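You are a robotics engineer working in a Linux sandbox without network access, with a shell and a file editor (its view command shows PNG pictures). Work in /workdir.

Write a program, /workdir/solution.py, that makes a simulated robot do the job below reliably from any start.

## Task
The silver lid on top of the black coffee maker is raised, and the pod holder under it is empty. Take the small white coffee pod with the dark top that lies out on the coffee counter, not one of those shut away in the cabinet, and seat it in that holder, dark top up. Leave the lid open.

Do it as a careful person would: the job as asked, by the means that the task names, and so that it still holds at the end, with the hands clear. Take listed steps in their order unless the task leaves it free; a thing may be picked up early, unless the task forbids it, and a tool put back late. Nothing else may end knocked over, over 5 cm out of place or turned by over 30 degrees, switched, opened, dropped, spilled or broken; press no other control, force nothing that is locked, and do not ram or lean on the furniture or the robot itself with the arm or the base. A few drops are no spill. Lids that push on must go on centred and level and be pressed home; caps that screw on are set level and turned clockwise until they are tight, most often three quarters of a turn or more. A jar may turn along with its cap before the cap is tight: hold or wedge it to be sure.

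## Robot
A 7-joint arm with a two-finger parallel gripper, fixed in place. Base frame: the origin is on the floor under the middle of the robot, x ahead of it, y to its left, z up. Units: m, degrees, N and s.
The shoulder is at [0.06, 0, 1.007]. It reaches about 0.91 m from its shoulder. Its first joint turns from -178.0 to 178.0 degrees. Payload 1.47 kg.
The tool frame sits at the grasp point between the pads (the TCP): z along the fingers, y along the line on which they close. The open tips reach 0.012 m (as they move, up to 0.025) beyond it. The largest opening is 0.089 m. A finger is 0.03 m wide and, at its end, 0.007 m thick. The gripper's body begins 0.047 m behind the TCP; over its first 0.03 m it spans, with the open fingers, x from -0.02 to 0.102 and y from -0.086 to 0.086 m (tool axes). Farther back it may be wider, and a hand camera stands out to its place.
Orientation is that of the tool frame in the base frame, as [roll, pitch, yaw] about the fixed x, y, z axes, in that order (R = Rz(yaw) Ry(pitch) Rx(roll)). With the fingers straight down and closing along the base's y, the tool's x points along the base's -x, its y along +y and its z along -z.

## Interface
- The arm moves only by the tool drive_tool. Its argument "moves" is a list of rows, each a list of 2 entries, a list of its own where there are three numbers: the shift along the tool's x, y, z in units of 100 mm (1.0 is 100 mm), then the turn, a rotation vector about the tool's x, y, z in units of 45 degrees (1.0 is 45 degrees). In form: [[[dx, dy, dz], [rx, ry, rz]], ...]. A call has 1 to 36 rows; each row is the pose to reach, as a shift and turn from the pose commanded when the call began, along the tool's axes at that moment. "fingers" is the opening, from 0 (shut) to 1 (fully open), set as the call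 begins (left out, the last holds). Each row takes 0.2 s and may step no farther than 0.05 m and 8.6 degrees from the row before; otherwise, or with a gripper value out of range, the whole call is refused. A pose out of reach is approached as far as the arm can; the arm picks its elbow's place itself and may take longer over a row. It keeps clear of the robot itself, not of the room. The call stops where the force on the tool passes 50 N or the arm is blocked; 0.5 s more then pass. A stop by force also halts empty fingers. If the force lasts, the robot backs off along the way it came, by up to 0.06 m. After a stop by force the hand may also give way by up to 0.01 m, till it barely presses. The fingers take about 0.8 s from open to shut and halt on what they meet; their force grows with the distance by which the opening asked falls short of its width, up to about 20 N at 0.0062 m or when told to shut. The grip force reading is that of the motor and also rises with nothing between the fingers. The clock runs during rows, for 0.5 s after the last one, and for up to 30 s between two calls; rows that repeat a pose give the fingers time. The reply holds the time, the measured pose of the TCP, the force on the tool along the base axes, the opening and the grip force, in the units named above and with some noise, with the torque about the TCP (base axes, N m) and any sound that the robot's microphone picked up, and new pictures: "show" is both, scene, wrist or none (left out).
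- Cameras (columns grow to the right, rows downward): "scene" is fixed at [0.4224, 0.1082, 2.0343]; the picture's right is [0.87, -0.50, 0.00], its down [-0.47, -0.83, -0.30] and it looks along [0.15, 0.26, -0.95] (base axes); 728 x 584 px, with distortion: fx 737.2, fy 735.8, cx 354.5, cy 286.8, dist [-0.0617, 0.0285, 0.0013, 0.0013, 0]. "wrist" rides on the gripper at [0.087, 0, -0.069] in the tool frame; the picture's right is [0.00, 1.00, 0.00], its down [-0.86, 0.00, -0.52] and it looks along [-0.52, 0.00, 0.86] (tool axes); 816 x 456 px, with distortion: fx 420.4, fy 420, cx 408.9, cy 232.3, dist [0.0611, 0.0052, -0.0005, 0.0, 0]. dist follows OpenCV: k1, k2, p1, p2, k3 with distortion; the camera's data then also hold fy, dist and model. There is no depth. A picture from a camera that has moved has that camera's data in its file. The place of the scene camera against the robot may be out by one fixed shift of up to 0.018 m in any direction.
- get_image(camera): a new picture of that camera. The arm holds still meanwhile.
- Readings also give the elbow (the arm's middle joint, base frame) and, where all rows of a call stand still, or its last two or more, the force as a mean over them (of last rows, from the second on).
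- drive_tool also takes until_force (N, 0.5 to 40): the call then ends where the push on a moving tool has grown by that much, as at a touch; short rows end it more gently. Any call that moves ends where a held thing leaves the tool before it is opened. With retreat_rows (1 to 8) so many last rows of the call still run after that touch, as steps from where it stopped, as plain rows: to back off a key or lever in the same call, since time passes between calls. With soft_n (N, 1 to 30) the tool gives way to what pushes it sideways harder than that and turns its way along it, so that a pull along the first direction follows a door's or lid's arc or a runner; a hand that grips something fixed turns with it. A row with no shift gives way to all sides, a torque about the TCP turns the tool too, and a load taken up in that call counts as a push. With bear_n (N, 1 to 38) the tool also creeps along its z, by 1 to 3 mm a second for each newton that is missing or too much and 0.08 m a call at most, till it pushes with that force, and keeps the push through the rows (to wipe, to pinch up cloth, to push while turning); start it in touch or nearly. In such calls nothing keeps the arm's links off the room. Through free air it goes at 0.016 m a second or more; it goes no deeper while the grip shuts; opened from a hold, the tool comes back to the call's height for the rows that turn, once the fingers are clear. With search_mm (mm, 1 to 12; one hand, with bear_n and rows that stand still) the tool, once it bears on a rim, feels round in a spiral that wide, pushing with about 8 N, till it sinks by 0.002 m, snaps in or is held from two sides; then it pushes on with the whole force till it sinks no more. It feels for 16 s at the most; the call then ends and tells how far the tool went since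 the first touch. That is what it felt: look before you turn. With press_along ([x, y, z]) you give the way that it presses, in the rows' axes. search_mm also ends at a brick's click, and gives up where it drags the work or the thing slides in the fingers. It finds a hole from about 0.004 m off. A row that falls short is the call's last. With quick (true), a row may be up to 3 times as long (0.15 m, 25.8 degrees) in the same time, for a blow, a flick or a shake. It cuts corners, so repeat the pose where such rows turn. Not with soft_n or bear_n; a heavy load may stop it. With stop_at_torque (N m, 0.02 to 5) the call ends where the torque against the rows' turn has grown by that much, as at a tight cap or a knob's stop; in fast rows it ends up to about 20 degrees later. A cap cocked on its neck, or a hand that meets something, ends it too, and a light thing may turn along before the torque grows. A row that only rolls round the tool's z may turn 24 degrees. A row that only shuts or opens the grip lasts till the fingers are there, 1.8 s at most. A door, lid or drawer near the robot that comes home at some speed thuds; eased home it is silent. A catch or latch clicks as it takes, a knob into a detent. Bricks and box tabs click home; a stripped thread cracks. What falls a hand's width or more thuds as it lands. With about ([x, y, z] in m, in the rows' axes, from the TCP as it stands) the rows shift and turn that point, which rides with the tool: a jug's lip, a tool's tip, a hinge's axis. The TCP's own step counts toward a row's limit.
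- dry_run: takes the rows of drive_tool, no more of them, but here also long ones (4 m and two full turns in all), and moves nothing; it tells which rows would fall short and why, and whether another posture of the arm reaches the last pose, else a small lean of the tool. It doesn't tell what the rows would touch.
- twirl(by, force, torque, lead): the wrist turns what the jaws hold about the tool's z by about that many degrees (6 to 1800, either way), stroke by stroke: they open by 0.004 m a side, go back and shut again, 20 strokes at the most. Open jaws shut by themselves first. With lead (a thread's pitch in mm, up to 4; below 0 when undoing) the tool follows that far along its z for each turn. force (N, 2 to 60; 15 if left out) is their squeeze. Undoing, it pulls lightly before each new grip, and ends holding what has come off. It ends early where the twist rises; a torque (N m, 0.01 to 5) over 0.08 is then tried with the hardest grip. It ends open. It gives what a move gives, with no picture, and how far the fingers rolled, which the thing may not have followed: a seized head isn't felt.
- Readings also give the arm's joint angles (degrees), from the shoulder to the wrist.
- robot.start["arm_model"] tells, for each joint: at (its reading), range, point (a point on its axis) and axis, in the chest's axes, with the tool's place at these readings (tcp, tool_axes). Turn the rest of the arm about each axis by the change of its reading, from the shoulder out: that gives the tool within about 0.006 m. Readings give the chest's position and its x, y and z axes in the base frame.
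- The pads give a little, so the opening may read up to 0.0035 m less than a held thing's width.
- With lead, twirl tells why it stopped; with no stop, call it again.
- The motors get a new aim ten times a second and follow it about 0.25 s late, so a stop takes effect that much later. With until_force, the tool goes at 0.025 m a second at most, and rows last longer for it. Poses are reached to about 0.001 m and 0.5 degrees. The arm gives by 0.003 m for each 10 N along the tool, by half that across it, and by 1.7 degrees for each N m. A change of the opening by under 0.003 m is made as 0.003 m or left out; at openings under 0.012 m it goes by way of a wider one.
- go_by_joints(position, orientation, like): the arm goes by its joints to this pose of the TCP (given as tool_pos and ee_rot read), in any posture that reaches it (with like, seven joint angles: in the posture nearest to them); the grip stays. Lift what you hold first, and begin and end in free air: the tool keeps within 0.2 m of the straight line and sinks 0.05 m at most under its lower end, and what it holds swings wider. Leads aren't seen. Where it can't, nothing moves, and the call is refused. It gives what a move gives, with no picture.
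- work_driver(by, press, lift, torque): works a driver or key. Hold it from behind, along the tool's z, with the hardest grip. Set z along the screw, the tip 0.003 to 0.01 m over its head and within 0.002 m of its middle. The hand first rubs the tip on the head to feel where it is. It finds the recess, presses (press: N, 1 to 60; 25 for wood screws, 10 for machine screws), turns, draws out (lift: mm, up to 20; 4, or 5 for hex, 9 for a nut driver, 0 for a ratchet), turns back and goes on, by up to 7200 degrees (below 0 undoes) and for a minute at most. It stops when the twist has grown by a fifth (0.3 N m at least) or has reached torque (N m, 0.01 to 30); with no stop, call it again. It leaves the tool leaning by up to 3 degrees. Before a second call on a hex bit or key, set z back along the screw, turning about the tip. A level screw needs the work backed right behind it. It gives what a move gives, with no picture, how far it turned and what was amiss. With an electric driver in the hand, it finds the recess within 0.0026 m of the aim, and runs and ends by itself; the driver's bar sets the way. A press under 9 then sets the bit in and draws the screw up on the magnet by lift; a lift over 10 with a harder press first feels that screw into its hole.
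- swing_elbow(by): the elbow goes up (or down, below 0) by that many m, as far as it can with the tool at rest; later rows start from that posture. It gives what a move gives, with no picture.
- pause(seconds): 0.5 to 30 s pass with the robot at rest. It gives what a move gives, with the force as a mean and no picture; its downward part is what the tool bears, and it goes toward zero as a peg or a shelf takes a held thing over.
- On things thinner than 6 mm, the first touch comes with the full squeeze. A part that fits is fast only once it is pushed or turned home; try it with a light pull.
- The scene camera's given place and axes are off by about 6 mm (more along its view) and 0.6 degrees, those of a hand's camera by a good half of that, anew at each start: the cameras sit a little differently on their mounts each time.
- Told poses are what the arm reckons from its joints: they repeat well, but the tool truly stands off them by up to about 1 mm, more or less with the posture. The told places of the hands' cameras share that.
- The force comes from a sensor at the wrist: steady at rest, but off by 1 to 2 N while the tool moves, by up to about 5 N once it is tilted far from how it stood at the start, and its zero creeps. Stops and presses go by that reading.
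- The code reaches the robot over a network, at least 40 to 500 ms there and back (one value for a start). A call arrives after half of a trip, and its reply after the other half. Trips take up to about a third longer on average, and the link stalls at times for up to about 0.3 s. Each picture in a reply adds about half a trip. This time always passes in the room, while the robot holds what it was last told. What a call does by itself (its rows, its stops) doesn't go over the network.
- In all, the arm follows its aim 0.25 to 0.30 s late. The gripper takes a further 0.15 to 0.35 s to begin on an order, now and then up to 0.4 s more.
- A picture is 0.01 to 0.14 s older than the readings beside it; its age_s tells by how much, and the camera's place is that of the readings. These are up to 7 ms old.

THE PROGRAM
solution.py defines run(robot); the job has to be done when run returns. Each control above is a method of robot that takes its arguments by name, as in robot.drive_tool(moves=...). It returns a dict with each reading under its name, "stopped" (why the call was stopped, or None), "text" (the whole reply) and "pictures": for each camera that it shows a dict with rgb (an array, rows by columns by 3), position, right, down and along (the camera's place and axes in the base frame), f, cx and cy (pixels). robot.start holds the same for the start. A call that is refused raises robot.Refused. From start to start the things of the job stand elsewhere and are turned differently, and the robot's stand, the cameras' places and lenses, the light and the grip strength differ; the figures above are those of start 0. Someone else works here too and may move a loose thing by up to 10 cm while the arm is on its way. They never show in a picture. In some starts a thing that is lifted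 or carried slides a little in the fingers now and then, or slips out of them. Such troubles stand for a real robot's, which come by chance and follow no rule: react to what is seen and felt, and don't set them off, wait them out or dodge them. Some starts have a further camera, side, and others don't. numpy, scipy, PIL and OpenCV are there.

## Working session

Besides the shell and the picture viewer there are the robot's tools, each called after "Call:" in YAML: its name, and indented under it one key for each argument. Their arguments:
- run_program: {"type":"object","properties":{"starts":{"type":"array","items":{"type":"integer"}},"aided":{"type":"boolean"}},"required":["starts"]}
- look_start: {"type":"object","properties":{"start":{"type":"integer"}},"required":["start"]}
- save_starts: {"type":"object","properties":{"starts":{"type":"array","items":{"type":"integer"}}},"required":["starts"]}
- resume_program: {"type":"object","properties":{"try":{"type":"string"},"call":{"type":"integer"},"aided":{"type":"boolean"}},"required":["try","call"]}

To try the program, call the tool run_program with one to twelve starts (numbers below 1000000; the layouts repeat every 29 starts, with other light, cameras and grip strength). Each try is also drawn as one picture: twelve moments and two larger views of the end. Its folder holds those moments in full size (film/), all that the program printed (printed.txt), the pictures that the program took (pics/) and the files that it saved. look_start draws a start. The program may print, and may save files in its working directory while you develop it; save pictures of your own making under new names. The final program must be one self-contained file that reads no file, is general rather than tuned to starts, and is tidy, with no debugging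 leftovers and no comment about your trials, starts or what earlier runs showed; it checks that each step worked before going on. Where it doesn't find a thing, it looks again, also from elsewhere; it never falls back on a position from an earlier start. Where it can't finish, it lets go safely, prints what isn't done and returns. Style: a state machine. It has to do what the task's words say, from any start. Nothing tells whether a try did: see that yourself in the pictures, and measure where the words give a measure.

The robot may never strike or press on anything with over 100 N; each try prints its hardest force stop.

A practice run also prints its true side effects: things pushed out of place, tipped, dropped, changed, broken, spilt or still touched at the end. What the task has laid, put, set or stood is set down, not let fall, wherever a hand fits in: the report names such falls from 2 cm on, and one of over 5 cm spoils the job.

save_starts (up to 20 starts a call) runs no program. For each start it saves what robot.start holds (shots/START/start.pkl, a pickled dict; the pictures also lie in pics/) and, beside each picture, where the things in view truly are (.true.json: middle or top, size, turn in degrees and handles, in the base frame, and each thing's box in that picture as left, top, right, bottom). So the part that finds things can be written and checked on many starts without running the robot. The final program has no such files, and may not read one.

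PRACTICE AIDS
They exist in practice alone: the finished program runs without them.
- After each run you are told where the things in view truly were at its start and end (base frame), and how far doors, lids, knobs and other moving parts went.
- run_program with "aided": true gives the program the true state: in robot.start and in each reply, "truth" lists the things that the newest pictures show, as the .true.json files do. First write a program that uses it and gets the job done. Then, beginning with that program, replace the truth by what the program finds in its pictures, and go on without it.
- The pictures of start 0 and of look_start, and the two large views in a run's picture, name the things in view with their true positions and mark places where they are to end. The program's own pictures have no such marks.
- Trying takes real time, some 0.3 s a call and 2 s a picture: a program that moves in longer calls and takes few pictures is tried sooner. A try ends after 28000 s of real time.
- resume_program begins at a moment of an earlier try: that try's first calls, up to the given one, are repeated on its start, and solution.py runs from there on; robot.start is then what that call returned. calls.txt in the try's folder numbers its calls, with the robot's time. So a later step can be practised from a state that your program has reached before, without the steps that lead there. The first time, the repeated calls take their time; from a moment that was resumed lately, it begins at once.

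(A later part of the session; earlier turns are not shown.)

```bash
cd /workdir/dev && cat p2_fine.py p2b_toppled.py
```

```text
def finger_outline(half_gap):
    """Points on the outline of the fully open fingers, and the way out of it, in tool axes."""
    edges = (((0.011, 0.0, 0.0113), (-0.011, 0.0, 0.0113), (0, -1, 0), 10),
             ((-0.0140, 0.0, 0.008), (-0.0140, 0.0, -0.010), (0, -1, 0), 8),
             ((0.0150, 0.0072, 0.009), (0.0150, 0.0072, -0.002), (0, 1, 0), 8),
             ((0.0150, 0.003, 0.0108), (0.0150, 0.006, 0.0108), (0, 0, 1), 5))
    points = np.vstack([np.linspace(a, b, n) for a, b, _, n in edges]) + [0, half_gap, 0]
    outward = np.vstack([np.tile(out, (n, 1)) for _, _, out, n in edges])
    return np.vstack([points, points * [1, -1, 1]]), np.vstack([outward, outward * [1, -1, 1]])


def calibrate_wrist(shots):
    """How far the wrist camera sits off its told place, from (picture, reading) pairs with open fingers."""
    prepared = []
    for picture, reading in shots:
        view, (pos, rot) = View(picture), tool_pose(reading)
        points, outward = finger_outline(reading["finger_gap"] / 2)
        images = [np.log(view.smooth(sigma).max(-1) + 12) for sigma in (2.5, 1.2)]
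        prepared.append((view, images, points @ rot.T + pos, outward @ rot.T))

    def score(shifts, round_):
        total = 0
        for view, images, points, outward in prepared:
            image, offset = (images[0], 0.001) if round_ == 0 else (images[1], 0.0005)
            moved = points - (shifts @ view.axes)[:, None]
            step = view.sample(image, moved + offset * outward) - view.sample(image, moved - offset * outward)
            total = total + np.tanh(np.maximum(step, -0.1) / 0.6).mean(-1)
        return total / len(prepared)

    return climb(score, [0, 0, 0], [0.0105, 0.012, 0.014], [0.0015, 0.0015, 0.002], rounds=5)


def fit_holder(view, guess, span):
    """Machine frame from the black square recess and the outline of the deck round it, and how well it fits."""
    run = np.linspace(-0.021, 0.021, 8)
    rim, outward = [], []
    for out in np.array([(1, 0, 0), (-1, 0, 0), (0, 1, 0), (0, -1, 0)]):
        rim.append(HOLDER_HALF * out + np.outer(run, np.cross(UP, out)) + DECK_Z * UP)
        outward.append(np.tile(out, (len(run), 1)))
    rim, outward = np.vstack(rim), np.vstack(outward)
    border = np.vstack([np.linspace((DECK_RIGHT, -0.06, DECK_Z), (DECK_RIGHT, 0.05, DECK_Z), 12),
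                        np.linspace((-0.05, DECK_FRONT, DECK_Z), (0.06, DECK_FRONT, DECK_Z), 12)])
    across = np.repeat([(1, 0, 0), (0, -1, 0)], 12, axis=0)
    images = [np.log(view.smooth(sigma).mean(-1) + 4) for sigma in (3.0, 1.8, 1.2)]

    def score(poses, round_):
        image, offset = images[min(round_, 2)], (0.004, 0.0025, 0.0015)[min(round_, 2)]

        def contrast(points, way):
            beyond = view.sample(image, placed(poses, points + offset * way), np.nan)
            within = view.sample(image, placed(poses, points - offset * way), np.nan)
            return np.tanh(np.nan_to_num(beyond - within) / 0.8)

        return contrast(rim, outward).mean(-1) + 0.3 * np.abs(contrast(border, across)).mean(-1)

    pose, _ = climb(score, [*guess.origin[:2], guess.yaw], [span, span, 0.06], [0.003, 0.003, 0.02], rounds=2)
    pose, quality = climb(lambda poses, k: score(poses, k + 2), pose, [0.004, 0.004, 0.02], [0.001, 0.001, 0.01])
    return Frame(*pose), quality


def ring(radius, count):
    angles = np.linspace(0, 2 * np.pi, count, endpoint=False)
    return radius * np.stack([np.cos(angles), np.sin(angles), 0 * angles], -1)


def spot_top(view, frame, box, height, cell=0.001):
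    """The place in a box of the frame that looks most like the pod's dark top in its white rim."""
    pad = 0.03
    u, v = (np.arange(low - pad, high + pad, cell) for low, high in (box[:2], box[2:]))
    points = frame.to_base(lattice(u, v, [height])[:, :, 0])
    rgb = view.smooth(0.6)
    pale = view.sample(rgb.min(-1), points)
    bright = view.sample(rgb.max(-1), points, outside=255.0)
    radius = np.linalg.norm(lattice(steps(pad, cell), steps(pad, cell)), axis=-1)

    def mean(image, kernel):
        return cv2.filter2D(np.float32(image), -1, np.float32(kernel / kernel.sum()))

    rim = cv2.dilate(ramp(pale, 25, 70), np.ones((3, 3)))
    score = mean(rim, np.abs(radius - 0.023) < 0.0008) * mean(ramp(bright, 110, 70) * ramp(pale, 45, 25), radius < 0.019)
    edge = int(pad / cell)
    score, points = score[edge:-edge, edge:-edge], points[edge:-edge, edge:-edge]
    best = np.unravel_index(np.argmax(score), score.shape)
    return points[best], float(score[best])


def fit_top(view, guess):
    """Centre and axis of the pod's top from the circle where the dark top meets the rim, or None."""
    pale = np.log(view.smooth(0.8).min(-1) + 15)
    spokes = ring(1.0, 48)
    centre, lean = np.array(guess, float), np.zeros(2)

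    def circle(centre, lean, radii):
        turn = Rotation.from_rotvec([*lean, 0])
        return centre + turn.apply(spokes)[:, None] * np.asarray(radii)[:, None]

    for reach in (0.007, 0.003, 0.0015):
        radii = TOP_RADIUS + steps(reach, 0.0001)
        inner, outer = (view.sample(pale, circle(centre, lean, radii + d), np.nan) for d in (-0.0005, 0.0005))
        rise = np.nan_to_num(outer - inner)
        strong = rise.max(1) > 0.2
        first = np.argmax(rise >= np.maximum(0.6 * rise.max(1), 0.2)[:, None], axis=1)
        ahead = np.arange(len(radii)) - first[:, None]
        peak = np.argmax(np.where((ahead >= 0) & (ahead < 12), rise, -1), axis=1)
        if strong.sum() < 20:
            return None
        found = circle(centre, lean, radii)[np.arange(len(spokes)), peak][strong]
        rays = unit(found - view.origin)

        def misfit(p):
            axis = Rotation.from_rotvec([*p[3:], 0]).apply(UP)
            hits = view.origin + rays * (((p[:3] - view.origin) @ axis) / (rays @ axis))[:, None]
            return np.r_[np.linalg.norm(hits - p[:3], axis=1) - TOP_RADIUS, 0.002 * p[3:]] * 1000

        fit = optimize.least_squares(misfit, [*centre, *lean], loss="cauchy", f_scale=0.3, x_scale=[1, 1, 3, 50, 50])
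        centre, lean = fit.x[:3], fit.x[3:]
    if np.sum(np.abs(fit.fun[:-2]) < 0.6) < 20:
        return None
    return centre, Rotation.from_rotvec([*lean, 0]).apply(UP)


def at_height(view, point, height):
    """The point moved along the line of sight to a known height."""
    ray = point - view.origin
    return view.origin + ray * (height - view.origin[2]) / ray[2]


class Pod:
    """Where the pod is: its middle, the direction in which its dark top faces, and the height it rests on."""

    def __init__(self, centre, axis, ground):
        self.centre, self.axis, self.ground = centre, axis, ground
        self.top = centre + axis * POD_HEIGHT / 2
        self.lean = np.arccos(np.clip(axis[2], -1, 1))
        self.heading = np.arctan2(axis[1], axis[0])
        self.upright, self.on_side = self.lean < np.radians(20), abs(self.lean - np.pi / 2) < np.radians(45)

    def edges(self):
        """Points round its rim and its foot."""
        turn = Rotation.from_rotvec(self.lean * level(self.heading + np.pi / 2))
        return self.top + turn.apply(np.vstack([ring(POD_RADIUS, 24), ring(POD_FOOT_RADIUS, 24) - POD_HEIGHT * UP]))


def pod_likeness(view, images, centres, axes, offset):
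    """How well pods at these poses fit a view: an edge all round the outline, white within, and a dark top."""
    tints, pale, dark = images
    centres, axes = centres[:, None], axes[:, None]
    sight = unit(centres - view.origin)
    across = unit(np.cross(sight, view.axes[1]))
    spokes = ring(1.0, 16)
    ways = spokes[:, :1] * across + spokes[:, 1:2] * np.cross(sight, across)
    along = np.sum(ways * axes, -1, keepdims=True)
    radial = unit(ways - 0.9999 * along * axes)
    rim, foot = POD_HEIGHT / 2 * axes + POD_RADIUS * radial, POD_FOOT_RADIUS * radial - POD_HEIGHT / 2 * axes
    corners = np.where(np.sum((rim - foot) * ways, -1, keepdims=True) > 0, rim, foot)
    sides, outward = np.roll(corners, -1, 1) - corners, unit(ways + np.roll(ways, -1, 1))
    lengths = np.linalg.norm(np.cross(sides, sight), axis=-1)
    edge = 0
    for share in (0.25, 0.75):
        inner, outer = (view.pick(tints, centres + corners + share * sides + d * outward) for d in (-offset, offset))
        step = np.nan_to_num(np.abs(inner - outer).max(-1))
        edge = edge + np.sum(np.tanh(step / 0.35) * lengths, -1) / lengths.sum(-1) / 2

    first = unit(np.cross(axes, [0.6, 0.8, 0.001]))
    radial = spokes[::2, :1] * first + spokes[::2, 1:2] * np.cross(axes, first)
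    half = POD_HEIGHT / 2 * axes
    patches = ((dark, half + 0.013 * radial, axes, 1.5), (pale, 0.010 * radial - half, -axes, 0.9),
               (pale, 0.020 * radial, radial - 0.2 * axes, 4.0))  # colour, points, normals, area
    match = seen = 0
    for image, points, normals, area in patches:
        weights = area * np.maximum(-np.sum(normals * sight, -1) - 0.2, 0) * np.ones(radial.shape[1])
        match = match + np.sum(weights * np.nan_to_num(view.pick(image, centres + points)), -1)
        seen = seen + weights.sum(-1)
    return edge * (match / seen) ** 2


def find_standing(view, frame, surface):
    """The pod that stands dark top up on a surface, or None, and how sure that is."""
    rim_z = surface.z + POD_HEIGHT
    spot, score = spot_top(view, frame, surface.box, rim_z)
    top = fit_top(view, spot) if score > 0.1 else None
    if not top or top[1][2] < np.cos(np.radians(15)) or abs(top[0][2] - rim_z) > 0.06 * (view.origin[2] - rim_z) + 0.004:
        return None, 0.0
    return Pod(at_height(view, top[0], rim_z) - POD_HEIGHT / 2 * UP, UP, surface.z), score


def find_toppled(view, frame, surface):
    """The likeliest pod on its side or on its head on a surface, and its likeness."""
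    box = surface.box
    rgb = view.smooth(1.0)
    high, low = rgb.max(-1), rgb.min(-1)
    pale = ramp(low / np.maximum(high, 1), 0.21, 0.38) * ramp(high, 45, 80)
    images = np.log(rgb + 25), pale, ramp(high, 130, 90) * ramp(low, 50, 30)

    def poses(rows, lean):
        x, y, heading = rows.T
        z = np.full_like(x, surface.z + (SIDE_HEIGHT if lean == SIDE_LEAN else POD_HEIGHT / 2))
        axes = np.c_[np.sin(lean) * np.cos(heading), np.sin(lean) * np.sin(heading), np.cos(lean) + 0 * x]
        return frame.to_base(np.c_[x, y, z]), axes

    places = lattice(np.arange(box[0], box[1], 0.005), np.arange(box[2], box[3], 0.005), [0.0]).reshape(-1, 3)
    centres = poses(places, np.pi)[0]
    places = places[view.shows(centres) & (view.sample(ndimage.maximum_filter(pale, 15), centres) > 0.5)]
    best = (None, 0.0)
    if not len(places):
        return best
    for lean, turn in ((SIDE_LEAN, np.pi / 6), (np.pi, 0.0)):
        def score(rows, round_):
            return pod_likeness(view, images, *poses(rows, lean), (0.004, 0.003, 0.002, 0.0015)[min(round_, 3)])

        headings = np.arange(0, 2 * np.pi, turn) if turn else [0.0]
        rows = np.vstack([places + [0, 0, heading] for heading in headings])
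        for row in rows[np.argsort(-score(rows, 0))[:10]]:
            row, likeness = climb(score, row, [0.005, 0.005, turn], [0.0025, 0.0025, 0.25], rounds=5)
            if likeness > best[1]:
                best = Pod(*(value[0] for value in poses(row[None], lean)), surface.z), likeness
    return best
```

```bash
cd /workdir/dev && cat p3_plan.py p4_hand.py
```

```text
# The hand, in tool axes.
FULL_GAP, APPROACH_GAP, RELEASE_GAP = 0.089, 0.070, 0.057
CAMERA = np.array([0.087, 0.0, -0.069])
FINGER_CORNERS = np.array([(-0.0165, 0.0, 0.0225), (0.0165, 0.0, 0.0225)])  # of the tips, when on the pod
GRIP_DEPTH = 0.0155  # the pod is held this far above the lower of these corners
LOW, HIGH = 0.045, 0.16  # heights of the stops on the way down to the counter

FIXTURES = np.array([  # x range, y range, z range
    (COUNTER_LEFT, COUNTER_RIGHT, COUNTER_FRONT, 0.3, 0, COUNTER_Z),
    (COUNTER_RIGHT, 0.9, -0.47, 0.3, 0, STOVE_Z),
    (0.155, 0.9, -0.37, 0.3, 0, 0.952),  # the stove's grates
    (0.38, 0.9, -0.37, 0.3, 0, 1.10),  # what stands on the stove
    (-0.39, 0.9, 0.058, 0.3, 0, 1.45),  # the stove's panel, the machine's back and its lid
    (-0.225, DECK_RIGHT, TRAY_FRONT, 0.3, 0, TRAY_Z),
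    (-0.07, DECK_RIGHT, DECK_FRONT, 0.3, 1.15, DECK_Z),
    (-0.23, -0.068, -0.078, 0.3, 1.135, 1.27),  # the machine's filter side
    (-0.19, -0.11, -0.108, 0.0, 1.13, 1.21),  # the filter drawer's handle
    (-0.082, -0.071, -0.027, 0.3, 0, 1.15),  # the wall beside the carafe
    (-0.215, -0.093, -0.05, 0.3, 0, 1.135),  # the carafe
    (-0.155, -0.12, -0.10, 0.0, 0, 1.10),  # its handle
    (-0.39, -0.225, -0.05, 0.3, 0, 1.17),  # packets beside the machine
    (-1.2, COUNTER_LEFT, -0.52, 0.3, 0, 2.0)])  # fridge


def hand_rotation(heading, tilt):
    """Tool axes with the fingers pointing along heading, tilt below level, the camera on top."""
    ahead = level(heading)
    z = ahead * np.cos(tilt) - UP * np.sin(tilt)
    x = ahead * np.sin(tilt) + UP * np.cos(tilt)
    return np.stack([x, np.cross(z, x), z], 1)


def tip_drop(rot):
    """How far the fingertips reach below the TCP."""
    return -(FINGER_CORNERS @ rot[2]).min()


def grip_point(tilt):
    """Where in the tool the pod is to be held: equally far from the two lower edges of the pad."""
    corner = FINGER_CORNERS[int(tilt > np.pi / 2)]
    return corner - np.sign(corner) * GRIP_DEPTH / (abs(np.cos(tilt)) + np.sin(tilt))


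def hand_balls():
    """Balls (x, y, z, radius) that cover the half-open hand and the wrist, however it is turned."""
    y = APPROACH_GAP / 2
    side = np.array([(0.008, y + 0.003, 0.011, 0.009), (-0.008, y + 0.003, 0.011, 0.009),
                     (0.008, y + 0.004, -0.006, 0.010), (-0.008, y + 0.004, -0.006, 0.010),
                     (0.007, y + 0.012, -0.025, 0.012), (-0.007, y + 0.012, -0.025, 0.012),
                     (0, y + 0.022, -0.043, 0.016), (0, 0.070, -0.066, 0.015),
                     (0, 0.030, -0.075, 0.028), (0, 0.022, -0.115, 0.037)])
    middle = np.array([(-0.038, 0, -0.103, 0.027), (*CAMERA, 0.025),
                       (0, 0, -0.155, 0.045), (0, 0, -0.20, 0.047), (0, 0, -0.245, 0.047)])
    wrist = np.c_[ring(0.076, 10) + [0, 0, -0.247], np.full(10, 0.048)]
    return np.vstack([side, side * [1, -1, 1, 1], middle, wrist])


class Clutter:
    """Room round the counter: the fixtures, and all but the pod that hides the laminate, taken as tall."""

    CELL, TALL = 0.003, COUNTER_Z + 0.13

    def __init__(self, views, frame, pod):
        self.frame, self.balls = frame, hand_balls()
        self.corner = np.array([COUNTER_LEFT, COUNTER_FRONT + 0.012])
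        u = np.arange(self.corner[0], COUNTER_RIGHT - 0.01, self.CELL)
        v = np.arange(self.corner[1], TRAY_FRONT - 0.015, self.CELL)
        cells = frame.to_base(lattice(u, v, [COUNTER_Z])[:, :, 0])
        taken = np.ones(cells.shape[:2], bool)
        for view in views:
            r, g, b = np.moveaxis(view.smooth(1.0), -1, 0)
            bare = np.uint8((g - b < 0.52 * (r - b)) & (r - b > 0.76 * r) & (r > 35))
            if view.shows(pod.centre):
                outline = cv2.convexHull(np.int32(view.project(pod.edges())))
                cv2.fillConvexPoly(bare, outline, 1)
                cv2.polylines(bare, [outline], True, 1, 9)
            taken &= view.sample(np.float32(bare), cells) < 0.5
        taken = ndimage.binary_opening(ndimage.binary_closing(np.pad(taken, 2), iterations=2), np.ones((3, 3)))
        self.distance = ndimage.distance_transform_edt(~np.pad(taken, 58)) * self.CELL
        self.corner -= 60 * self.CELL

    def free_round(self, points):
        """Level distance from machine-frame points to the nearest loose thing."""
        cells = ((points[:, :2] - self.corner) / self.CELL).T
        return ndimage.map_coordinates(self.distance, cells, order=1, mode="nearest")

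    def clearance(self, poses):
        """The least room round the hand at these poses; a top under it counts only where it is very near."""
        points = self.frame.from_base(np.vstack([self.balls[:, :3] @ rot.T + pos for pos, rot in poses]))
        radii = np.tile(self.balls[:, 3], len(poses))
        apart = np.maximum(np.maximum(FIXTURES[:, ::2] - points[:, None], points[:, None] - FIXTURES[:, 1::2]), 0)
        over = np.linalg.norm(apart[..., :2], axis=-1) < 0.5 * (points[:, 2:] - FIXTURES[:, 5])
        fixed = (np.linalg.norm(apart, axis=-1) - radii[:, None]) * np.where(over, 3, 1)
        loose = np.hypot(self.free_round(points), np.maximum(points[:, 2] - self.TALL, 0)) - radii
        return min(fixed.min(), loose.min())


class Stance:
    """The hand at work; it gets there at a slant that keeps the place in view, or flat to pass under things."""

    def __init__(self, pos, heading, tilt, flat=False):
        self.pos, self.heading, self.tilt, self.flat = pos, heading, tilt, flat
        self.rot, self.steep = hand_rotation(heading, tilt), tilt > np.radians(80)

    def pose(self, height=0.0):
        slant = 0.45 * np.cos(min(1.5 * self.tilt, np.pi / 2))
        rise, back = (0.6 * height, 1.3 * height) if self.flat else (height, slant * height)
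        return self.pos + rise * UP - back * level(self.heading), self.rot

    def way(self):
        return [self.pose(height) for height in (HIGH, 0.09, LOW, 0.0)]

    def entry(self, shoulder):
        """The way in; a hand that is to face far round gets there by the outward heading, as its wrist must."""
        outward = bearing(shoulder, self.pos)
        swing, top = wrap(self.heading - outward), self.pose(HIGH)
        return [(top[0], hand_rotation(outward + swing / 3, self.tilt))] * int(self.steep and abs(swing) > 1) + [top]

    def like(self, other):
        turn = np.linalg.norm(turn_between(self.rot, other.rot))
        return np.linalg.norm(self.pos - other.pos) < 0.015 and turn < np.radians(14)

    def merit(self, clutter, shoulder):
        """Room for the hand and ease for the arm, which has more scope on the stove's side; None if blocked."""
        room = clutter.clearance(self.way())
        swing = wrap(self.heading - bearing(shoulder, self.pos))
        cramped = max(0.30 - np.linalg.norm((self.pos - 0.25 * self.rot[:, 2] - shoulder)[:2]), 0)
        awkward = 0.004 * swing ** 2 + 0.03 * max(-swing, 0) * np.cos(self.tilt) + 0.08 * cramped
        return min(room, 0.03) - awkward if room > 0.006 else None


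class Grasp(Stance):
    """A stance with the pod between the fingers; square if they close across its axis."""

    def __init__(self, pod, heading, tilt, flat=False):
        self.pod = pod
        self.square = not pod.on_side or abs(np.sin(heading - pod.heading)) < 0.14
        if not self.square:
            point, self.gap = pod.centre, 0.026
        elif pod.upright or pod.on_side:
            point, self.gap = pod.top, 0.043
        else:
            point, self.gap = pod.centre + 0.004 * UP, 0.038
        super().__init__(point - hand_rotation(heading, tilt) @ grip_point(tilt), heading, tilt, flat)

    def on(self, pod):
        """The same grasp on the pod as it is seen now."""
        return Grasp(pod, self.heading + pod.on_side * wrap(pod.heading - self.pod.heading), self.tilt, self.flat)

    def set_down(self, spot, heading, tilt):
        """The stance that has the held pod rest on a spot, and the pod as it then is."""
        rot = hand_rotation(heading, tilt)
        turn = rot @ self.rot.T
        pod = Pod(turn @ (self.pod.centre - self.pos), turn @ self.pod.axis, COUNTER_Z)
        height = max(-pod.edges()[:, 2].min(), tip_drop(rot) + 0.003)
        return Stance(spot - pod.centre * [1, 1, 0] + height * UP, heading, tilt), pod


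def ranked(options):
    """The second entries of (merit, option) pairs, the best first."""
    return [option for _, option in sorted(options, key=lambda entry: -entry[0])]


def rated_grasps(pod, tilts, clutter, shoulder):
    """(merit, grasp) for the grasps that have room."""
    outward = bearing(shoulder, pod.centre)
    sheltered = bool(clutter.frame.from_base(pod.centre)[1] > TRAY_FRONT - 0.01)
    swings = list(np.radians(np.arange(-60, 121, 7.5)))
    if pod.on_side:
        swings += list(wrap(pod.heading - outward + np.array([0, np.pi])))
    rated = []
    for tilt, swing, flat in itertools.product(tilts, swings, {False, sheltered}):
        grasp = Grasp(pod, outward + swing, tilt, flat)
        if abs(swing) < 2.9 if grasp.steep else -1.1 < swing < 2.1:
            rated.append((grasp.merit(clutter, shoulder), grasp))
    return [(merit, grasp) for merit, grasp in rated if merit is not None]


def open_places(tilt, clutter, shoulder):
    """(worth, spot, heading) of places in the middle of the counter where the hand can set the pod down."""
    spots = clutter.frame.to_base(lattice([-0.09, -0.05, -0.01], [-0.29, -0.25], [COUNTER_Z]).reshape(-1, 3))
    places = []
    for swing in np.radians([-90, -25, 0, 25, 50, 90]):
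        rated = []
        for spot in spots:
            stance = Grasp(Pod(spot + 0.008 * UP, UP, COUNTER_Z), bearing(shoulder, spot) + swing, tilt)
            merit = stance.merit(clutter, shoulder)
            if merit is not None and (stance.steep or swing > -1):
                around = clutter.free_round(clutter.frame.from_base([spot]))[0]
                rated.append((merit + 0.1 * min(around, 0.13), spot, stance.heading))
        places += sorted(rated, key=lambda place: -place[0])[:1]
    return places


def rank_regrasps(pod, clutter, shoulder):
    """Pairs of a grasp and a set-down that stand the pod up, turn it onto its side, or bring it into the open."""
    tilts = np.radians([18, 26, 38, 55, 72, 88, 97])
    places = {tilt: open_places(tilt, clutter, shoulder) for tilt in tilts}
    options = []
    for (merit, grasp), tilt in itertools.product(rated_grasps(pod, tilts, clutter, shoulder), tilts):
        for worth, spot, heading in places[tilt] if grasp.square or tilt == grasp.tilt else []:
            stance, left = grasp.set_down(spot, heading, tilt)
            askew = abs(wrap(left.heading - bearing(shoulder, spot))) * left.on_side
            if tilt == grasp.tilt:
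                gain = 0.02 * grasp.square - 0.015 * askew
            elif left.lean < np.radians(28):
                gain = 0.2 - 0.05 * left.lean
            elif pod.lean > np.radians(135) and left.lean < np.radians(112):
                gain = 0.3 - 0.1 * left.lean - 0.005 * askew
            else:
                continue
            options.append((gain + merit + worth, (grasp, stance)))
    return ranked(options)


class Hand:
    """Moves the tool through poses given in the base frame."""

    def __init__(self, robot):
        self.robot = robot
        self.reading = robot.start
        self.pos, self.rot = tool_pose(robot.start)

    @property
    def gap(self):
        return self.reading["finger_gap"]

    def note(self, reading, aimed_rot):
        """Take a reply in; the aimed orientation is steadier than the read one while both agree."""
        self.reading = reading
        self.pos, rot = tool_pose(reading)
        error = turn_between(aimed_rot, rot)
        agrees = np.linalg.norm(error) < np.radians(1.0)
        self.rot = aimed_rot @ Rotation.from_rotvec(0.2 * error).as_matrix() if agrees else rot

    def rows(self, poses):
        return [[(self.rot.T @ (pos - self.pos) / 0.1).tolist(),
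                 (turn_between(self.rot, rot) / np.radians(45)).tolist()] for pos, rot in poses]

    def line(self, waypoints, step=0.035):
        poses, (pos, rot) = [], (self.pos, self.rot)
        for next_pos, next_rot in waypoints:
            turn = turn_between(rot, next_rot)
            count = max(np.linalg.norm(next_pos - pos) / step, np.linalg.norm(turn) / np.radians(6), 1)
            for share in np.linspace(0, 1, int(np.ceil(count)) + 1)[1:]:
                poses.append((pos + share * (next_pos - pos), rot @ Rotation.from_rotvec(share * turn).as_matrix()))
            pos, rot = next_pos, next_rot
        return poses

    def move(self, *waypoints, step=0.035, **options):
        """Go through the waypoints in straight lines; tells whether nothing stopped the tool."""
        poses = self.line(waypoints, step)
        for first in range(0, len(poses), 36):
            part = poses[first:first + 36]
            self.note(self.robot.drive_tool(moves=self.rows(part), **options), part[-1][1])
            if self.reading["stopped"] or np.linalg.norm(self.pos - part[-1][0]) > 0.008:
                return False
        return True

    def reaches(self, *waypoints):
        return "would fall short" not in self.robot.dry_run(moves=self.rows(waypoints))["text"]

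    def set_gap(self, gap):
        still = [[[0, 0, 0], [0, 0, 0]]] * 4
        self.note(self.robot.drive_tool(moves=still, fingers=min(gap / FULL_GAP, 1.0)), self.rot)

    def raise_elbow(self, height):
        if self.reading["elbow"][2] < height - 0.1:
            self.note(self.robot.swing_elbow(by=height - self.reading["elbow"][2]), self.rot)

    def wound_up(self):
        """Whether the wrist has flipped, or the upper arm has twisted towards its stops."""
        joints = self.reading["joint angles"]
        return joints[5] < 0 or max(abs(joints[0]), abs(joints[2])) > 110

    def unwind(self, outward):
        """Take the posture with the elbow up and no joint twisted, and leave the tool where it is."""
        posture = [np.degrees(outward), -20, 0, 110, 0, 50, 0]
        try:
            reading = self.robot.go_by_joints(position=self.reading["tool_pos"], orientation=self.reading["ee_rot"],
                                              like=posture)
            self.note(reading, self.rot)
        except self.robot.Refused:
            pass

    def picture(self, camera="wrist"):
        return self.robot.get_image(camera=camera)["pictures"][camera]
```

```bash
cd /workdir/dev && cat p5_job.py wrapper.py
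```

```text
class State(enum.Enum):
    FIND_COUNTER = enum.auto()
    TURN_HAND = enum.auto()
    FIND_HOLDER = enum.auto()
    FIND_POD = enum.auto()
    APPROACH = enum.auto()
    GRIP = enum.auto()
    SET_DOWN = enum.auto()
    CARRY = enum.auto()
    INSERT = enum.auto()
    VERIFY = enum.auto()
    PUT_BACK = enum.auto()
    BACK_OFF = enum.auto()
    GIVE_UP = enum.auto()
    DONE = enum.auto()


# Places of the hand in the machine's frame.
HOME = (-0.04, -0.33, 1.30)
BEFORE_HOLDER = (-0.01, -0.18, 1.30)
NEAR_HOLDER = (0.0, -0.07, 1.29)
HOLDER_VIEWS = ((0.0, -0.19, 1.33), (0.03, -0.15, 1.34), (-0.03, -0.22, 1.36))
SEATED_VIEWS = ((0.0, -0.06, 1.31), (0.02, -0.09, 1.31), (0.0, -0.04, 1.33))
POD_VIEWS = (((0.11, -0.40, 1.14), 45, 33, WORKTOPS),  # with heading, tilt and the surfaces to search
             ((0.05, -0.23, 1.11), 0, 18, WORKTOPS),
             ((0.10, -0.28, 1.18), 75, 45, WORKTOPS),
             ((-0.06, -0.33, 1.20), 0, 45, WORKTOPS),
             ((0.05, -0.33, 1.22), -20, 50, WORKTOPS),
             ((0.0, -0.11, 1.34), 0, 22, (DECK,)))
LOOKOUTS = ((0.0, 0.0, 0.12), (-0.04, 0.10, 0.15), (-0.04, -0.10, 0.15))  # shifts from where the hand starts

LOOK_TILT = np.radians(22)
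MIN_TILT = np.radians(16)
HOVER = 0.026
SEATED_Z = 1.233
TOUCH = 3.0
MAX_VISITS = 20


class Job:
    """The state machine; the method named after a state carries it out and returns the next state."""

    def __init__(self, robot):
        self.robot, self.hand = robot, Hand(robot)
        self.shoulder = np.add(robot.start["chest position"], robot.start["arm_model"]["point"][0])
        self.finger_shots = [(robot.start["pictures"]["wrist"], robot.start)]
        self.shift = np.zeros(3)
        self.visits = collections.Counter()
        self.failed = []
        self.frame = self.holder_picture = self.holder_tilt = None
        self.clutter = self.grasp = self.target = self.stance = self.held = None
        self.trouble = "it could not be stood up for a grip that suits the holder"

    def run(self):
        state = State.FIND_COUNTER
        while state is not State.DONE:
            self.visits[state] += 1
            if self.visits[state] > MAX_VISITS and state is not State.BACK_OFF:
                state = State.GIVE_UP
            try:
                state = getattr(self, state.name.lower())()
            except self.robot.Refused as refusal:
                self.trouble = f"a call was refused ({refusal})"
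                state = State.DONE if state is State.GIVE_UP else State.GIVE_UP

    def fail(self, trouble, state):
        self.trouble = trouble
        return state

    def turn_of(self, state, options):
        """Another of the options at each visit of a state."""
        return options[(self.visits[state] - 1) % len(options)]

    def pose(self, place, heading=0.0, tilt=LOOK_TILT):
        return self.frame.to_base(place), hand_rotation(self.frame.inward + heading, tilt)

    def look(self, calibrate=False):
        """A new wrist view; with the fingers fully open over the counter it also calibrates the camera."""
        picture = self.hand.picture()
        if calibrate:
            self.finger_shots = self.finger_shots[-3:] + [(picture, self.hand.reading)]
            shift, quality = calibrate_wrist(self.finger_shots)
            if quality > 0.25:
                self.shift = shift
        return View(picture, self.shift)

    def fit_holder(self, picture, span):
        """Centre the frame on the holder, if the picture shows it."""
        frame, quality = fit_holder(View(picture, self.shift), self.frame, span)
        if quality > 0.7:
            self.frame = Frame(*frame.origin[:2], self.frame.yaw + wrap(frame.yaw - self.frame.yaw) / 3)
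        return quality > 0.7

    def box_round(self, point, radius):
        x, y, _ = self.frame.from_base(point)
        return x - radius, x + radius, y - radius, y + radius

    def top_near(self, view, point, radius):
        """Centre and axis of the pod's top about a point, or None."""
        spot, score = spot_top(view, self.frame, self.box_round(point, radius), point[2])
        top = fit_top(view, spot) if score > 0.1 else None
        return top if top and np.linalg.norm(top[0] - point) < radius + 0.012 else None

    def pod_on(self, view, surfaces):
        """The pod on one of the surfaces, or None."""
        for find, least in ((find_standing, 0.5), (find_toppled, 0.85)):
            pod, score = max((find(view, self.frame, surface) for surface in surfaces), key=lambda found: found[1])
            if score > least:
                return pod
        return None

    def pod_again(self, view, pod, leeway):
        """The pod as it is seen now, if it has stayed where it was."""
        find, least = (find_standing, 0.1) if pod.upright else (find_toppled, 0.5)
        seen, score = find(view, self.frame, Surface(self.box_round(pod.centre, leeway), pod.ground))
        return seen if score > least and np.linalg.norm(seen.top - pod.top) < leeway else None

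    def holding(self):
        return bool(self.grasp) and self.hand.gap > self.grasp.gap + 0.002 and self.hand.reading["grasp_force"] > 3

    def pod_in_hand(self):
        """Centre and axis of the held pod's top in tool axes, or None."""
        hand = self.hand
        top = self.top_near(self.look(), hand.pos + hand.rot @ self.held[0], 0.01)
        return top and (hand.rot.T @ (top[0] - hand.pos), hand.rot.T @ top[1])

    def first_clear(self, *ways):
        """The first of the ways that has room and is in reach, else the last."""
        clear = (way for way in ways[:-1]
                 if self.clutter.clearance(self.hand.line(way)) > 0.012 and self.hand.reaches(*way))
        return next(clear, ways[-1])

    def find_counter(self):
        """Find the counter in the fixed cameras; failing that, move the hand aside and look with its camera too."""
        pictures = self.robot.start["pictures"]
        if self.visits[State.FIND_COUNTER] == 1:
            views = [View(picture) for camera, picture in pictures.items() if camera != "wrist"]
        else:
            pos, rot = tool_pose(self.robot.start)
            self.hand.move((pos + self.turn_of(State.FIND_COUNTER, LOOKOUTS), rot))
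            views = [View(self.hand.picture(camera)) for camera in pictures]
        self.frame = find_counter(views)
        return State.TURN_HAND if self.frame else self.fail("the coffee counter was not found", State.FIND_COUNTER)

    def turn_hand(self):
        """Roll the hand round so that its camera is on top when it points at the machine."""
        hand, home = self.hand, self.frame.to_base(HOME)
        outward, heading = bearing(self.shoulder, home), np.arctan2(hand.rot[1, 0], hand.rot[0, 0])
        roll = (outward - heading) % (2 * np.pi) - 2 * np.pi * (hand.reading["joint angles"][6] < 0)
        near = self.shoulder + 0.33 * level(outward) + 0.27 * UP
        path = [(hand.pos + share * (near - hand.pos), hand_rotation(heading + share * roll, np.pi / 2))
                for share in np.linspace(0, 1, 7)[1:]]
        if not hand.move(*path, (home, hand_rotation(outward, np.radians(50))), fingers=1.0):
            return self.fail("the hand could not be turned to the machine", State.GIVE_UP)
        frame, quality = fit_counter(self.look(calibrate=True), self.frame)
        if quality > 0.45:
            self.frame = frame
        return State.FIND_HOLDER

    def find_holder(self):
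        hand = self.hand
        hand.move(self.pose(self.turn_of(State.FIND_HOLDER, HOLDER_VIEWS)))
        if not self.fit_holder(hand.picture(), 0.036):
            return self.fail("the pod holder was not found", State.FIND_HOLDER)
        hand.move(self.pose(NEAR_HOLDER))
        self.holder_picture = hand.picture()
        if not self.fit_holder(self.holder_picture, 0.006):
            return self.fail("the pod holder was not found from near by", State.FIND_HOLDER)
        self.holder_tilt = self.steepest_tilt()
        hand.move(self.pose(BEFORE_HOLDER))
        return State.FIND_POD if self.holder_tilt else self.fail("the pod holder is out of reach", State.GIVE_UP)

    def steepest_tilt(self):
        """The steepest tilt of the hand at which the arm reaches the holder with some length to spare."""
        for tilt in np.radians([34, 31, 28, 25, 22, 19, 16, 13]):
            rot = hand_rotation(self.frame.inward, tilt)
            seat = self.frame.to_base([0, 0.012, DECK_Z + GRIP_DEPTH]) - rot @ grip_point(tilt)
            if self.hand.reaches((seat + HOVER * UP, rot), (seat, rot)):
                return tilt
        return None

    def find_pod(self):
        """Look from one place after another till the pod is seen and the hand has a way to it."""
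        views, pod = [], None
        for place, heading, tilt, surfaces in POD_VIEWS:
            pose = self.pose(place, *np.radians([heading, tilt]))
            self.hand.move(pose, fingers=1.0)
            if not views and self.hand.wound_up():
                outward = bearing(self.shoulder, self.frame.to_base(HOME))
                self.hand.move(self.pose(HOME, outward - self.frame.inward, np.radians(30)))
                self.hand.unwind(outward)
                self.hand.move(pose)
            views.append(self.look(calibrate=not views))
            pod = pod or self.pod_on(views[-1], surfaces)
            if pod:
                self.clutter = Clutter(views, self.frame, pod)
                if self.choose_grasp(pod):
                    return State.APPROACH
        return self.fail("the hand has no way to the pod" if pod else "the pod was not found", State.GIVE_UP)

    def plans(self, pod):
        """Grasps that suit the holder, then grasps with a stance in which to set the pod down better."""
        if pod.upright:
            tilts = np.arange(max(self.holder_tilt, MIN_TILT), MIN_TILT - 0.001, -np.radians(3))
            rated = rated_grasps(pod, tilts, self.clutter, self.shoulder)
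            yield from ranked((merit + 0.015 * grasp.tilt, (grasp, None)) for merit, grasp in rated)
        yield from rank_regrasps(pod, self.clutter, self.shoulder)

    def choose_grasp(self, pod):
        """Take the first plan that has not failed before and is in reach; tells whether there is one."""
        barred = list(self.failed)
        for grasp, target in self.plans(pod):
            stances = [grasp] + [target] * bool(target)
            if not any(stance.like(other) for stance in stances for other in barred):
                short = [s for s in stances if not self.hand.reaches(*s.entry(self.shoulder), s.pose(LOW), s.pose())]
                if not short:
                    self.grasp, self.stance, self.target = grasp, grasp, target
                    return True
                barred += short
        return False

    def approach(self):
        """Come down on the pod in stages, looking at each whether it is still there."""
        hand = self.hand
        for height, leeway, options in ((HIGH, 0.012, {}),
                                        (LOW, 0.006, {"step": 0.02, "fingers": APPROACH_GAP / FULL_GAP}),
                                        (0.0, 0.005, {"step": 0.005, "until_force": TOUCH})):
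            way = self.grasp.entry(self.shoulder) if height == HIGH else [self.grasp.pose(height)]
            if not hand.move(*way, **options):
                self.failed.append(self.grasp)
                return self.fail("the hand did not get to the pod", State.BACK_OFF)
            if height == HIGH:
                hand.raise_elbow(self.shoulder[2] + 0.27)
            if self.grasp.pod.upright or height > 0:
                pod = self.pod_again(self.look(calibrate=height == HIGH), self.grasp.pod, leeway)
                if not pod:
                    self.failed.append(self.grasp)
                    return self.fail("the pod was no longer seen in its place", State.BACK_OFF)
                self.grasp = self.stance = self.grasp.on(pod)
        return State.GRIP

    def grip(self):
        hand, grasp = self.hand, self.grasp
        hand.move(grasp.pose(), until_force=TOUCH)
        hand.set_gap(grasp.gap)
        if not self.holding():
            self.failed.append(grasp)
            return self.fail("the fingers missed the pod", State.BACK_OFF)
        hand.move(grasp.pose(LOW), step=0.015)
        if not self.holding():
            return self.fail("the pod slipped out of the fingers", State.BACK_OFF)
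        return State.SET_DOWN if self.target else State.CARRY

    def set_down(self):
        """Turn the pod and set it down in the open, to take it anew."""
        hand, grasp, target = self.hand, self.grasp, self.target
        leave, enter = grasp.entry(self.shoulder)[::-1], target.entry(self.shoulder)
        way = leave + enter + [target.pose(LOW)]
        low_way = [(grasp.pose(LOW)[0], rot) for _, rot in leave[1:]] + [target.pose(LOW)]
        way = self.first_clear(low_way, way)
        if not hand.move(*way, step=0.02):
            self.failed += [grasp] * self.holding()
            return self.fail("the pod could not be turned", State.PUT_BACK if self.holding() else State.BACK_OFF)
        self.stance = target
        return State.PUT_BACK

    def carry(self):
        """Bring the pod up before the machine, where the counter is all round under it."""
        hand, grasp = self.hand, self.grasp
        self.held = grip_point(grasp.tilt), grasp.rot.T @ UP
        before = self.pose(BEFORE_HOLDER, tilt=grasp.tilt)
        under = np.array([*before[0][:2], hand.pos[2]]), grasp.rot
        arrived = hand.move(*self.first_clear([under, before], [before], [grasp.pose(HIGH), before]))
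        if not self.holding():
            return self.fail("the pod slipped out of the fingers", State.BACK_OFF)
        held = arrived and self.pod_in_hand()
        if not held:
            return self.fail("the pod could not be carried to the holder", State.PUT_BACK)
        self.held = held
        self.fit_holder(self.holder_picture, 0.006)
        return State.INSERT

    def insert(self):
        """Lower the pod into the holder till the fingertips are on the deck, and only then let go."""
        hand = self.hand
        centre, axis = self.held
        tilt = np.clip(np.arctan2(-axis[2], axis[0]), np.radians(12), self.holder_tilt)
        rot = hand_rotation(self.frame.inward, tilt)
        seat = self.frame.origin - rot @ centre
        seat[2] = DECK_Z + tip_drop(rot) + 0.001
        hover = seat + HOVER * UP
        if (rot @ axis)[2] < np.cos(np.radians(20)):
            return self.fail("the pod has turned in the fingers", State.PUT_BACK)
        arrived = hand.move((hover + 0.008 * UP - 0.04 * level(self.frame.inward), rot), (hover, rot), step=0.02)
        held = arrived and self.pod_in_hand()
        if held:
            seat[:2] = (self.frame.origin - rot @ held[0])[:2]
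            if hand.move((seat + HOVER * UP, rot)):
                hand.move((seat, rot), step=0.003, until_force=TOUCH)
            if self.holding() and np.linalg.norm(hand.pos - seat) < 0.003:
                hand.set_gap(RELEASE_GAP)
                hand.move((hover, rot), step=0.01)
                return State.VERIFY
        above = np.array([*hand.pos[:2], hover[2] + 0.02])
        hand.move((above, hand.rot), (above - 0.12 * level(self.frame.inward), hand.rot), step=0.015)
        if not self.holding():
            return self.fail("the pod slipped out of the fingers", State.VERIFY)
        self.holder_picture = None
        return self.fail("the pod did not go into the holder", State.PUT_BACK)

    def verify(self):
        """See that the pod's top lies level in the middle of the holder, and take the hand clear."""
        hand, seated = self.hand, False
        for place in SEATED_VIEWS:
            hand.move(self.pose(place))
            top = self.top_near(self.look(), self.frame.to_base([0, 0, SEATED_Z]), 0.006)
            seated = bool(top) and top[1][2] > np.cos(np.radians(6)) and abs(top[0][2] - SEATED_Z) < 0.008
            if seated:
                break
        hand.move(self.pose(BEFORE_HOLDER), self.pose(HOME))
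        if not seated:
            return self.fail("the pod is not seen to sit level in the holder", State.FIND_POD)
        print("The pod is seated in the holder, dark top up.")
        return State.DONE

    def put_back(self):
        """Lower the pod onto the counter."""
        hand, stance = self.hand, self.stance
        hand.move(*self.first_clear([stance.pose(LOW)], [stance.pose(HIGH), stance.pose(LOW)]), step=0.025)
        hand.move(stance.pose(), step=0.004, until_force=TOUCH)
        return State.BACK_OFF

    def back_off(self):
        """Open the fingers and take the hand up out of the way."""
        hand = self.hand
        hand.set_gap(APPROACH_GAP)
        top = self.stance.pose(HIGH)[0]
        way = top - self.stance.pos
        if hand.pos[2] < top[2]:
            hand.move((hand.pos + way * (top[2] - hand.pos[2]) / way[2], hand.rot), step=0.02)
        hand.move(*[(hand.pos, rot) for _, rot in self.stance.entry(self.shoulder)[:-1]])
        return State.FIND_POD if self.holder_picture else State.FIND_HOLDER

    def give_up(self):
        print(f"Not done: the pod is not seated in the holder, because {self.trouble}.")
        if self.holding():
            self.put_back()
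            self.back_off()
        return State.DONE


def run(robot):
    Job(robot).run()


# ---- practice-only logging ----
import pickle, time
def L(*a): print(*a, file=open('log.txt', 'a'))
def _r(v, n=4):
    if isinstance(v, Frame): return ('F', np.round(v.origin[:2], 4).tolist(), round(np.degrees(v.yaw), 1))
    if isinstance(v, Pod): return ('Pod', _r(v.centre), round(np.degrees(v.lean)), round(np.degrees(v.heading)))
    if isinstance(v, (tuple, list)): return tuple(_r(x) for x in v)
    if isinstance(v, np.ndarray): return np.round(v, n).tolist()
    if isinstance(v, float): return round(float(v), n)
    return v
def _wrap(name):
    f = globals()[name]
    def g(*a, **k):
        t = time.process_time(); r = f(*a, **k); L('     ', name, _r(r), '%.1fs' % (time.process_time() - t)); return r
    globals()[name] = g
for _n in _LOGGED: _wrap(_n)
class _Proxy:
    def __init__(s, robot): s.r = robot; s.start = robot.start; s.Refused = robot.Refused; s.n = 0; s.calls = 0; s.last = robot.start; s.state = ''
    def __getattr__(s, name):
        def call(**k):
            r = getattr(s.r, name)(**k); s.calls += 1
            if name == 'get_image':
                q = dict(r); q['reading'] = {a: b for a, b in s.last.items() if a != 'pictures'}
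                pickle.dump(q, open('snap_%02d_%s_%s.pkl' % (s.n, k['camera'], s.state), 'wb'))
                L('  ', s.calls, 'snap', s.n, k['camera'], [(t['centre'], t['tilt']) for t in r.get('truth', []) if t['name'] == 'coffee pod']); s.n += 1
            elif name == 'dry_run': L('  ', s.calls, 'dry', r['text'][:110].replace('\n', ' '))
            else:
                s.last = r
                L('  ', s.calls, 't', r['time_s'], r['tool_pos'], r['ee_rot'], 'F', r['contact_force'], 'gap', r['finger_gap'], r['grasp_force'],
                  'q', [round(x) for x in r['joint angles']], 'elb', np.round(r['elbow'], 2).tolist(), r['stopped'] or '',
                  *[f'{a}={b}' for a, b in r.items() if 'sound' in a or 'heard' in a])
            return r
        return call
def run(robot):
    global MAX_VISITS
    if _DROPS: MAX_VISITS = 16
    proxy = _Proxy(robot); job = Job(proxy); seq = []
    def logged(name):
        f = getattr(job, name)
        def g():
            proxy.state = name; L(name.upper()); before = job.trouble; job.trouble = '.'
            if name == 'give_up': job.trouble = before
            r = f(); seq.append(name + ('' if job.trouble == '.' else '[%s]' % job.trouble))
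            if name == 'find_pod' and r is State.APPROACH: job.trouble = '.'; seq[-1] = name
            if job.trouble != '.': L('   trouble:', job.trouble)
            else: job.trouble = before
            if name == 'find_pod' and r is State.APPROACH:
                deg = lambda a: round(np.degrees(wrap(a))); g_, t_, F = job.grasp, job.target, job.frame
                L('   grasp', _r(F.from_base(g_.pod.centre)[:2] * 1000, 0), 'lean', round(np.degrees(g_.pod.lean)), deg(g_.pod.heading - F.inward) if g_.pod.on_side else '', 'by', deg(g_.heading - F.inward), deg(g_.tilt), 'sq' if g_.square else 'ASKEW',
                  *(('->', _r(F.from_base(t_.pos)[:2] * 1000, 0), deg(t_.heading - F.inward), deg(t_.tilt)) if t_ else ()))
            if name in ('carry', 'insert'): L('   held', _r(job.held), _r(job.frame))
            return r
        setattr(job, name, g)
    if _DROPS:
        rng = np.random.default_rng(int(abs(robot.start['tool_pos'][1]) * 1e5) + _SEED); left = [_DROPS]; carry = job.carry
        def dropping():
            if not left[0]: return carry()
            left[0] -= 1; hand, grasp = job.hand, job.grasp
            before = job.pose(BEFORE_HOLDER, tilt=grasp.tilt); under = np.array([*before[0][:2], hand.pos[2]]), grasp.rot
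            poses = hand.line(job.first_clear([under, before], [before], [grasp.pose(HIGH), before]))
            z = rng.uniform(*_DROP_Z); hand.move(*[p for p in poses if p[0][2] < z])
            if job.holding():
                hand.move((hand.pos, hand.rot @ Rotation.from_rotvec([0, -rng.uniform(*_DROP_TIP), rng.uniform(-1, 1) * _DROP_TIP[1] * 0.7]).as_matrix()))
                L('   DROP at', _r(job.frame.from_base(hand.pos) * 1000, 0)); hand.set_gap(0.052)
            return State.BACK_OFF
        job.carry = dropping
    for st in State:
        if st is not State.DONE: logged(st.name.lower())
    job.run()
    L('SEQ', seq)
    print(dict(collections.Counter(s[:40] for s in seq if '[' in s)), seq.count('set_down'))
```

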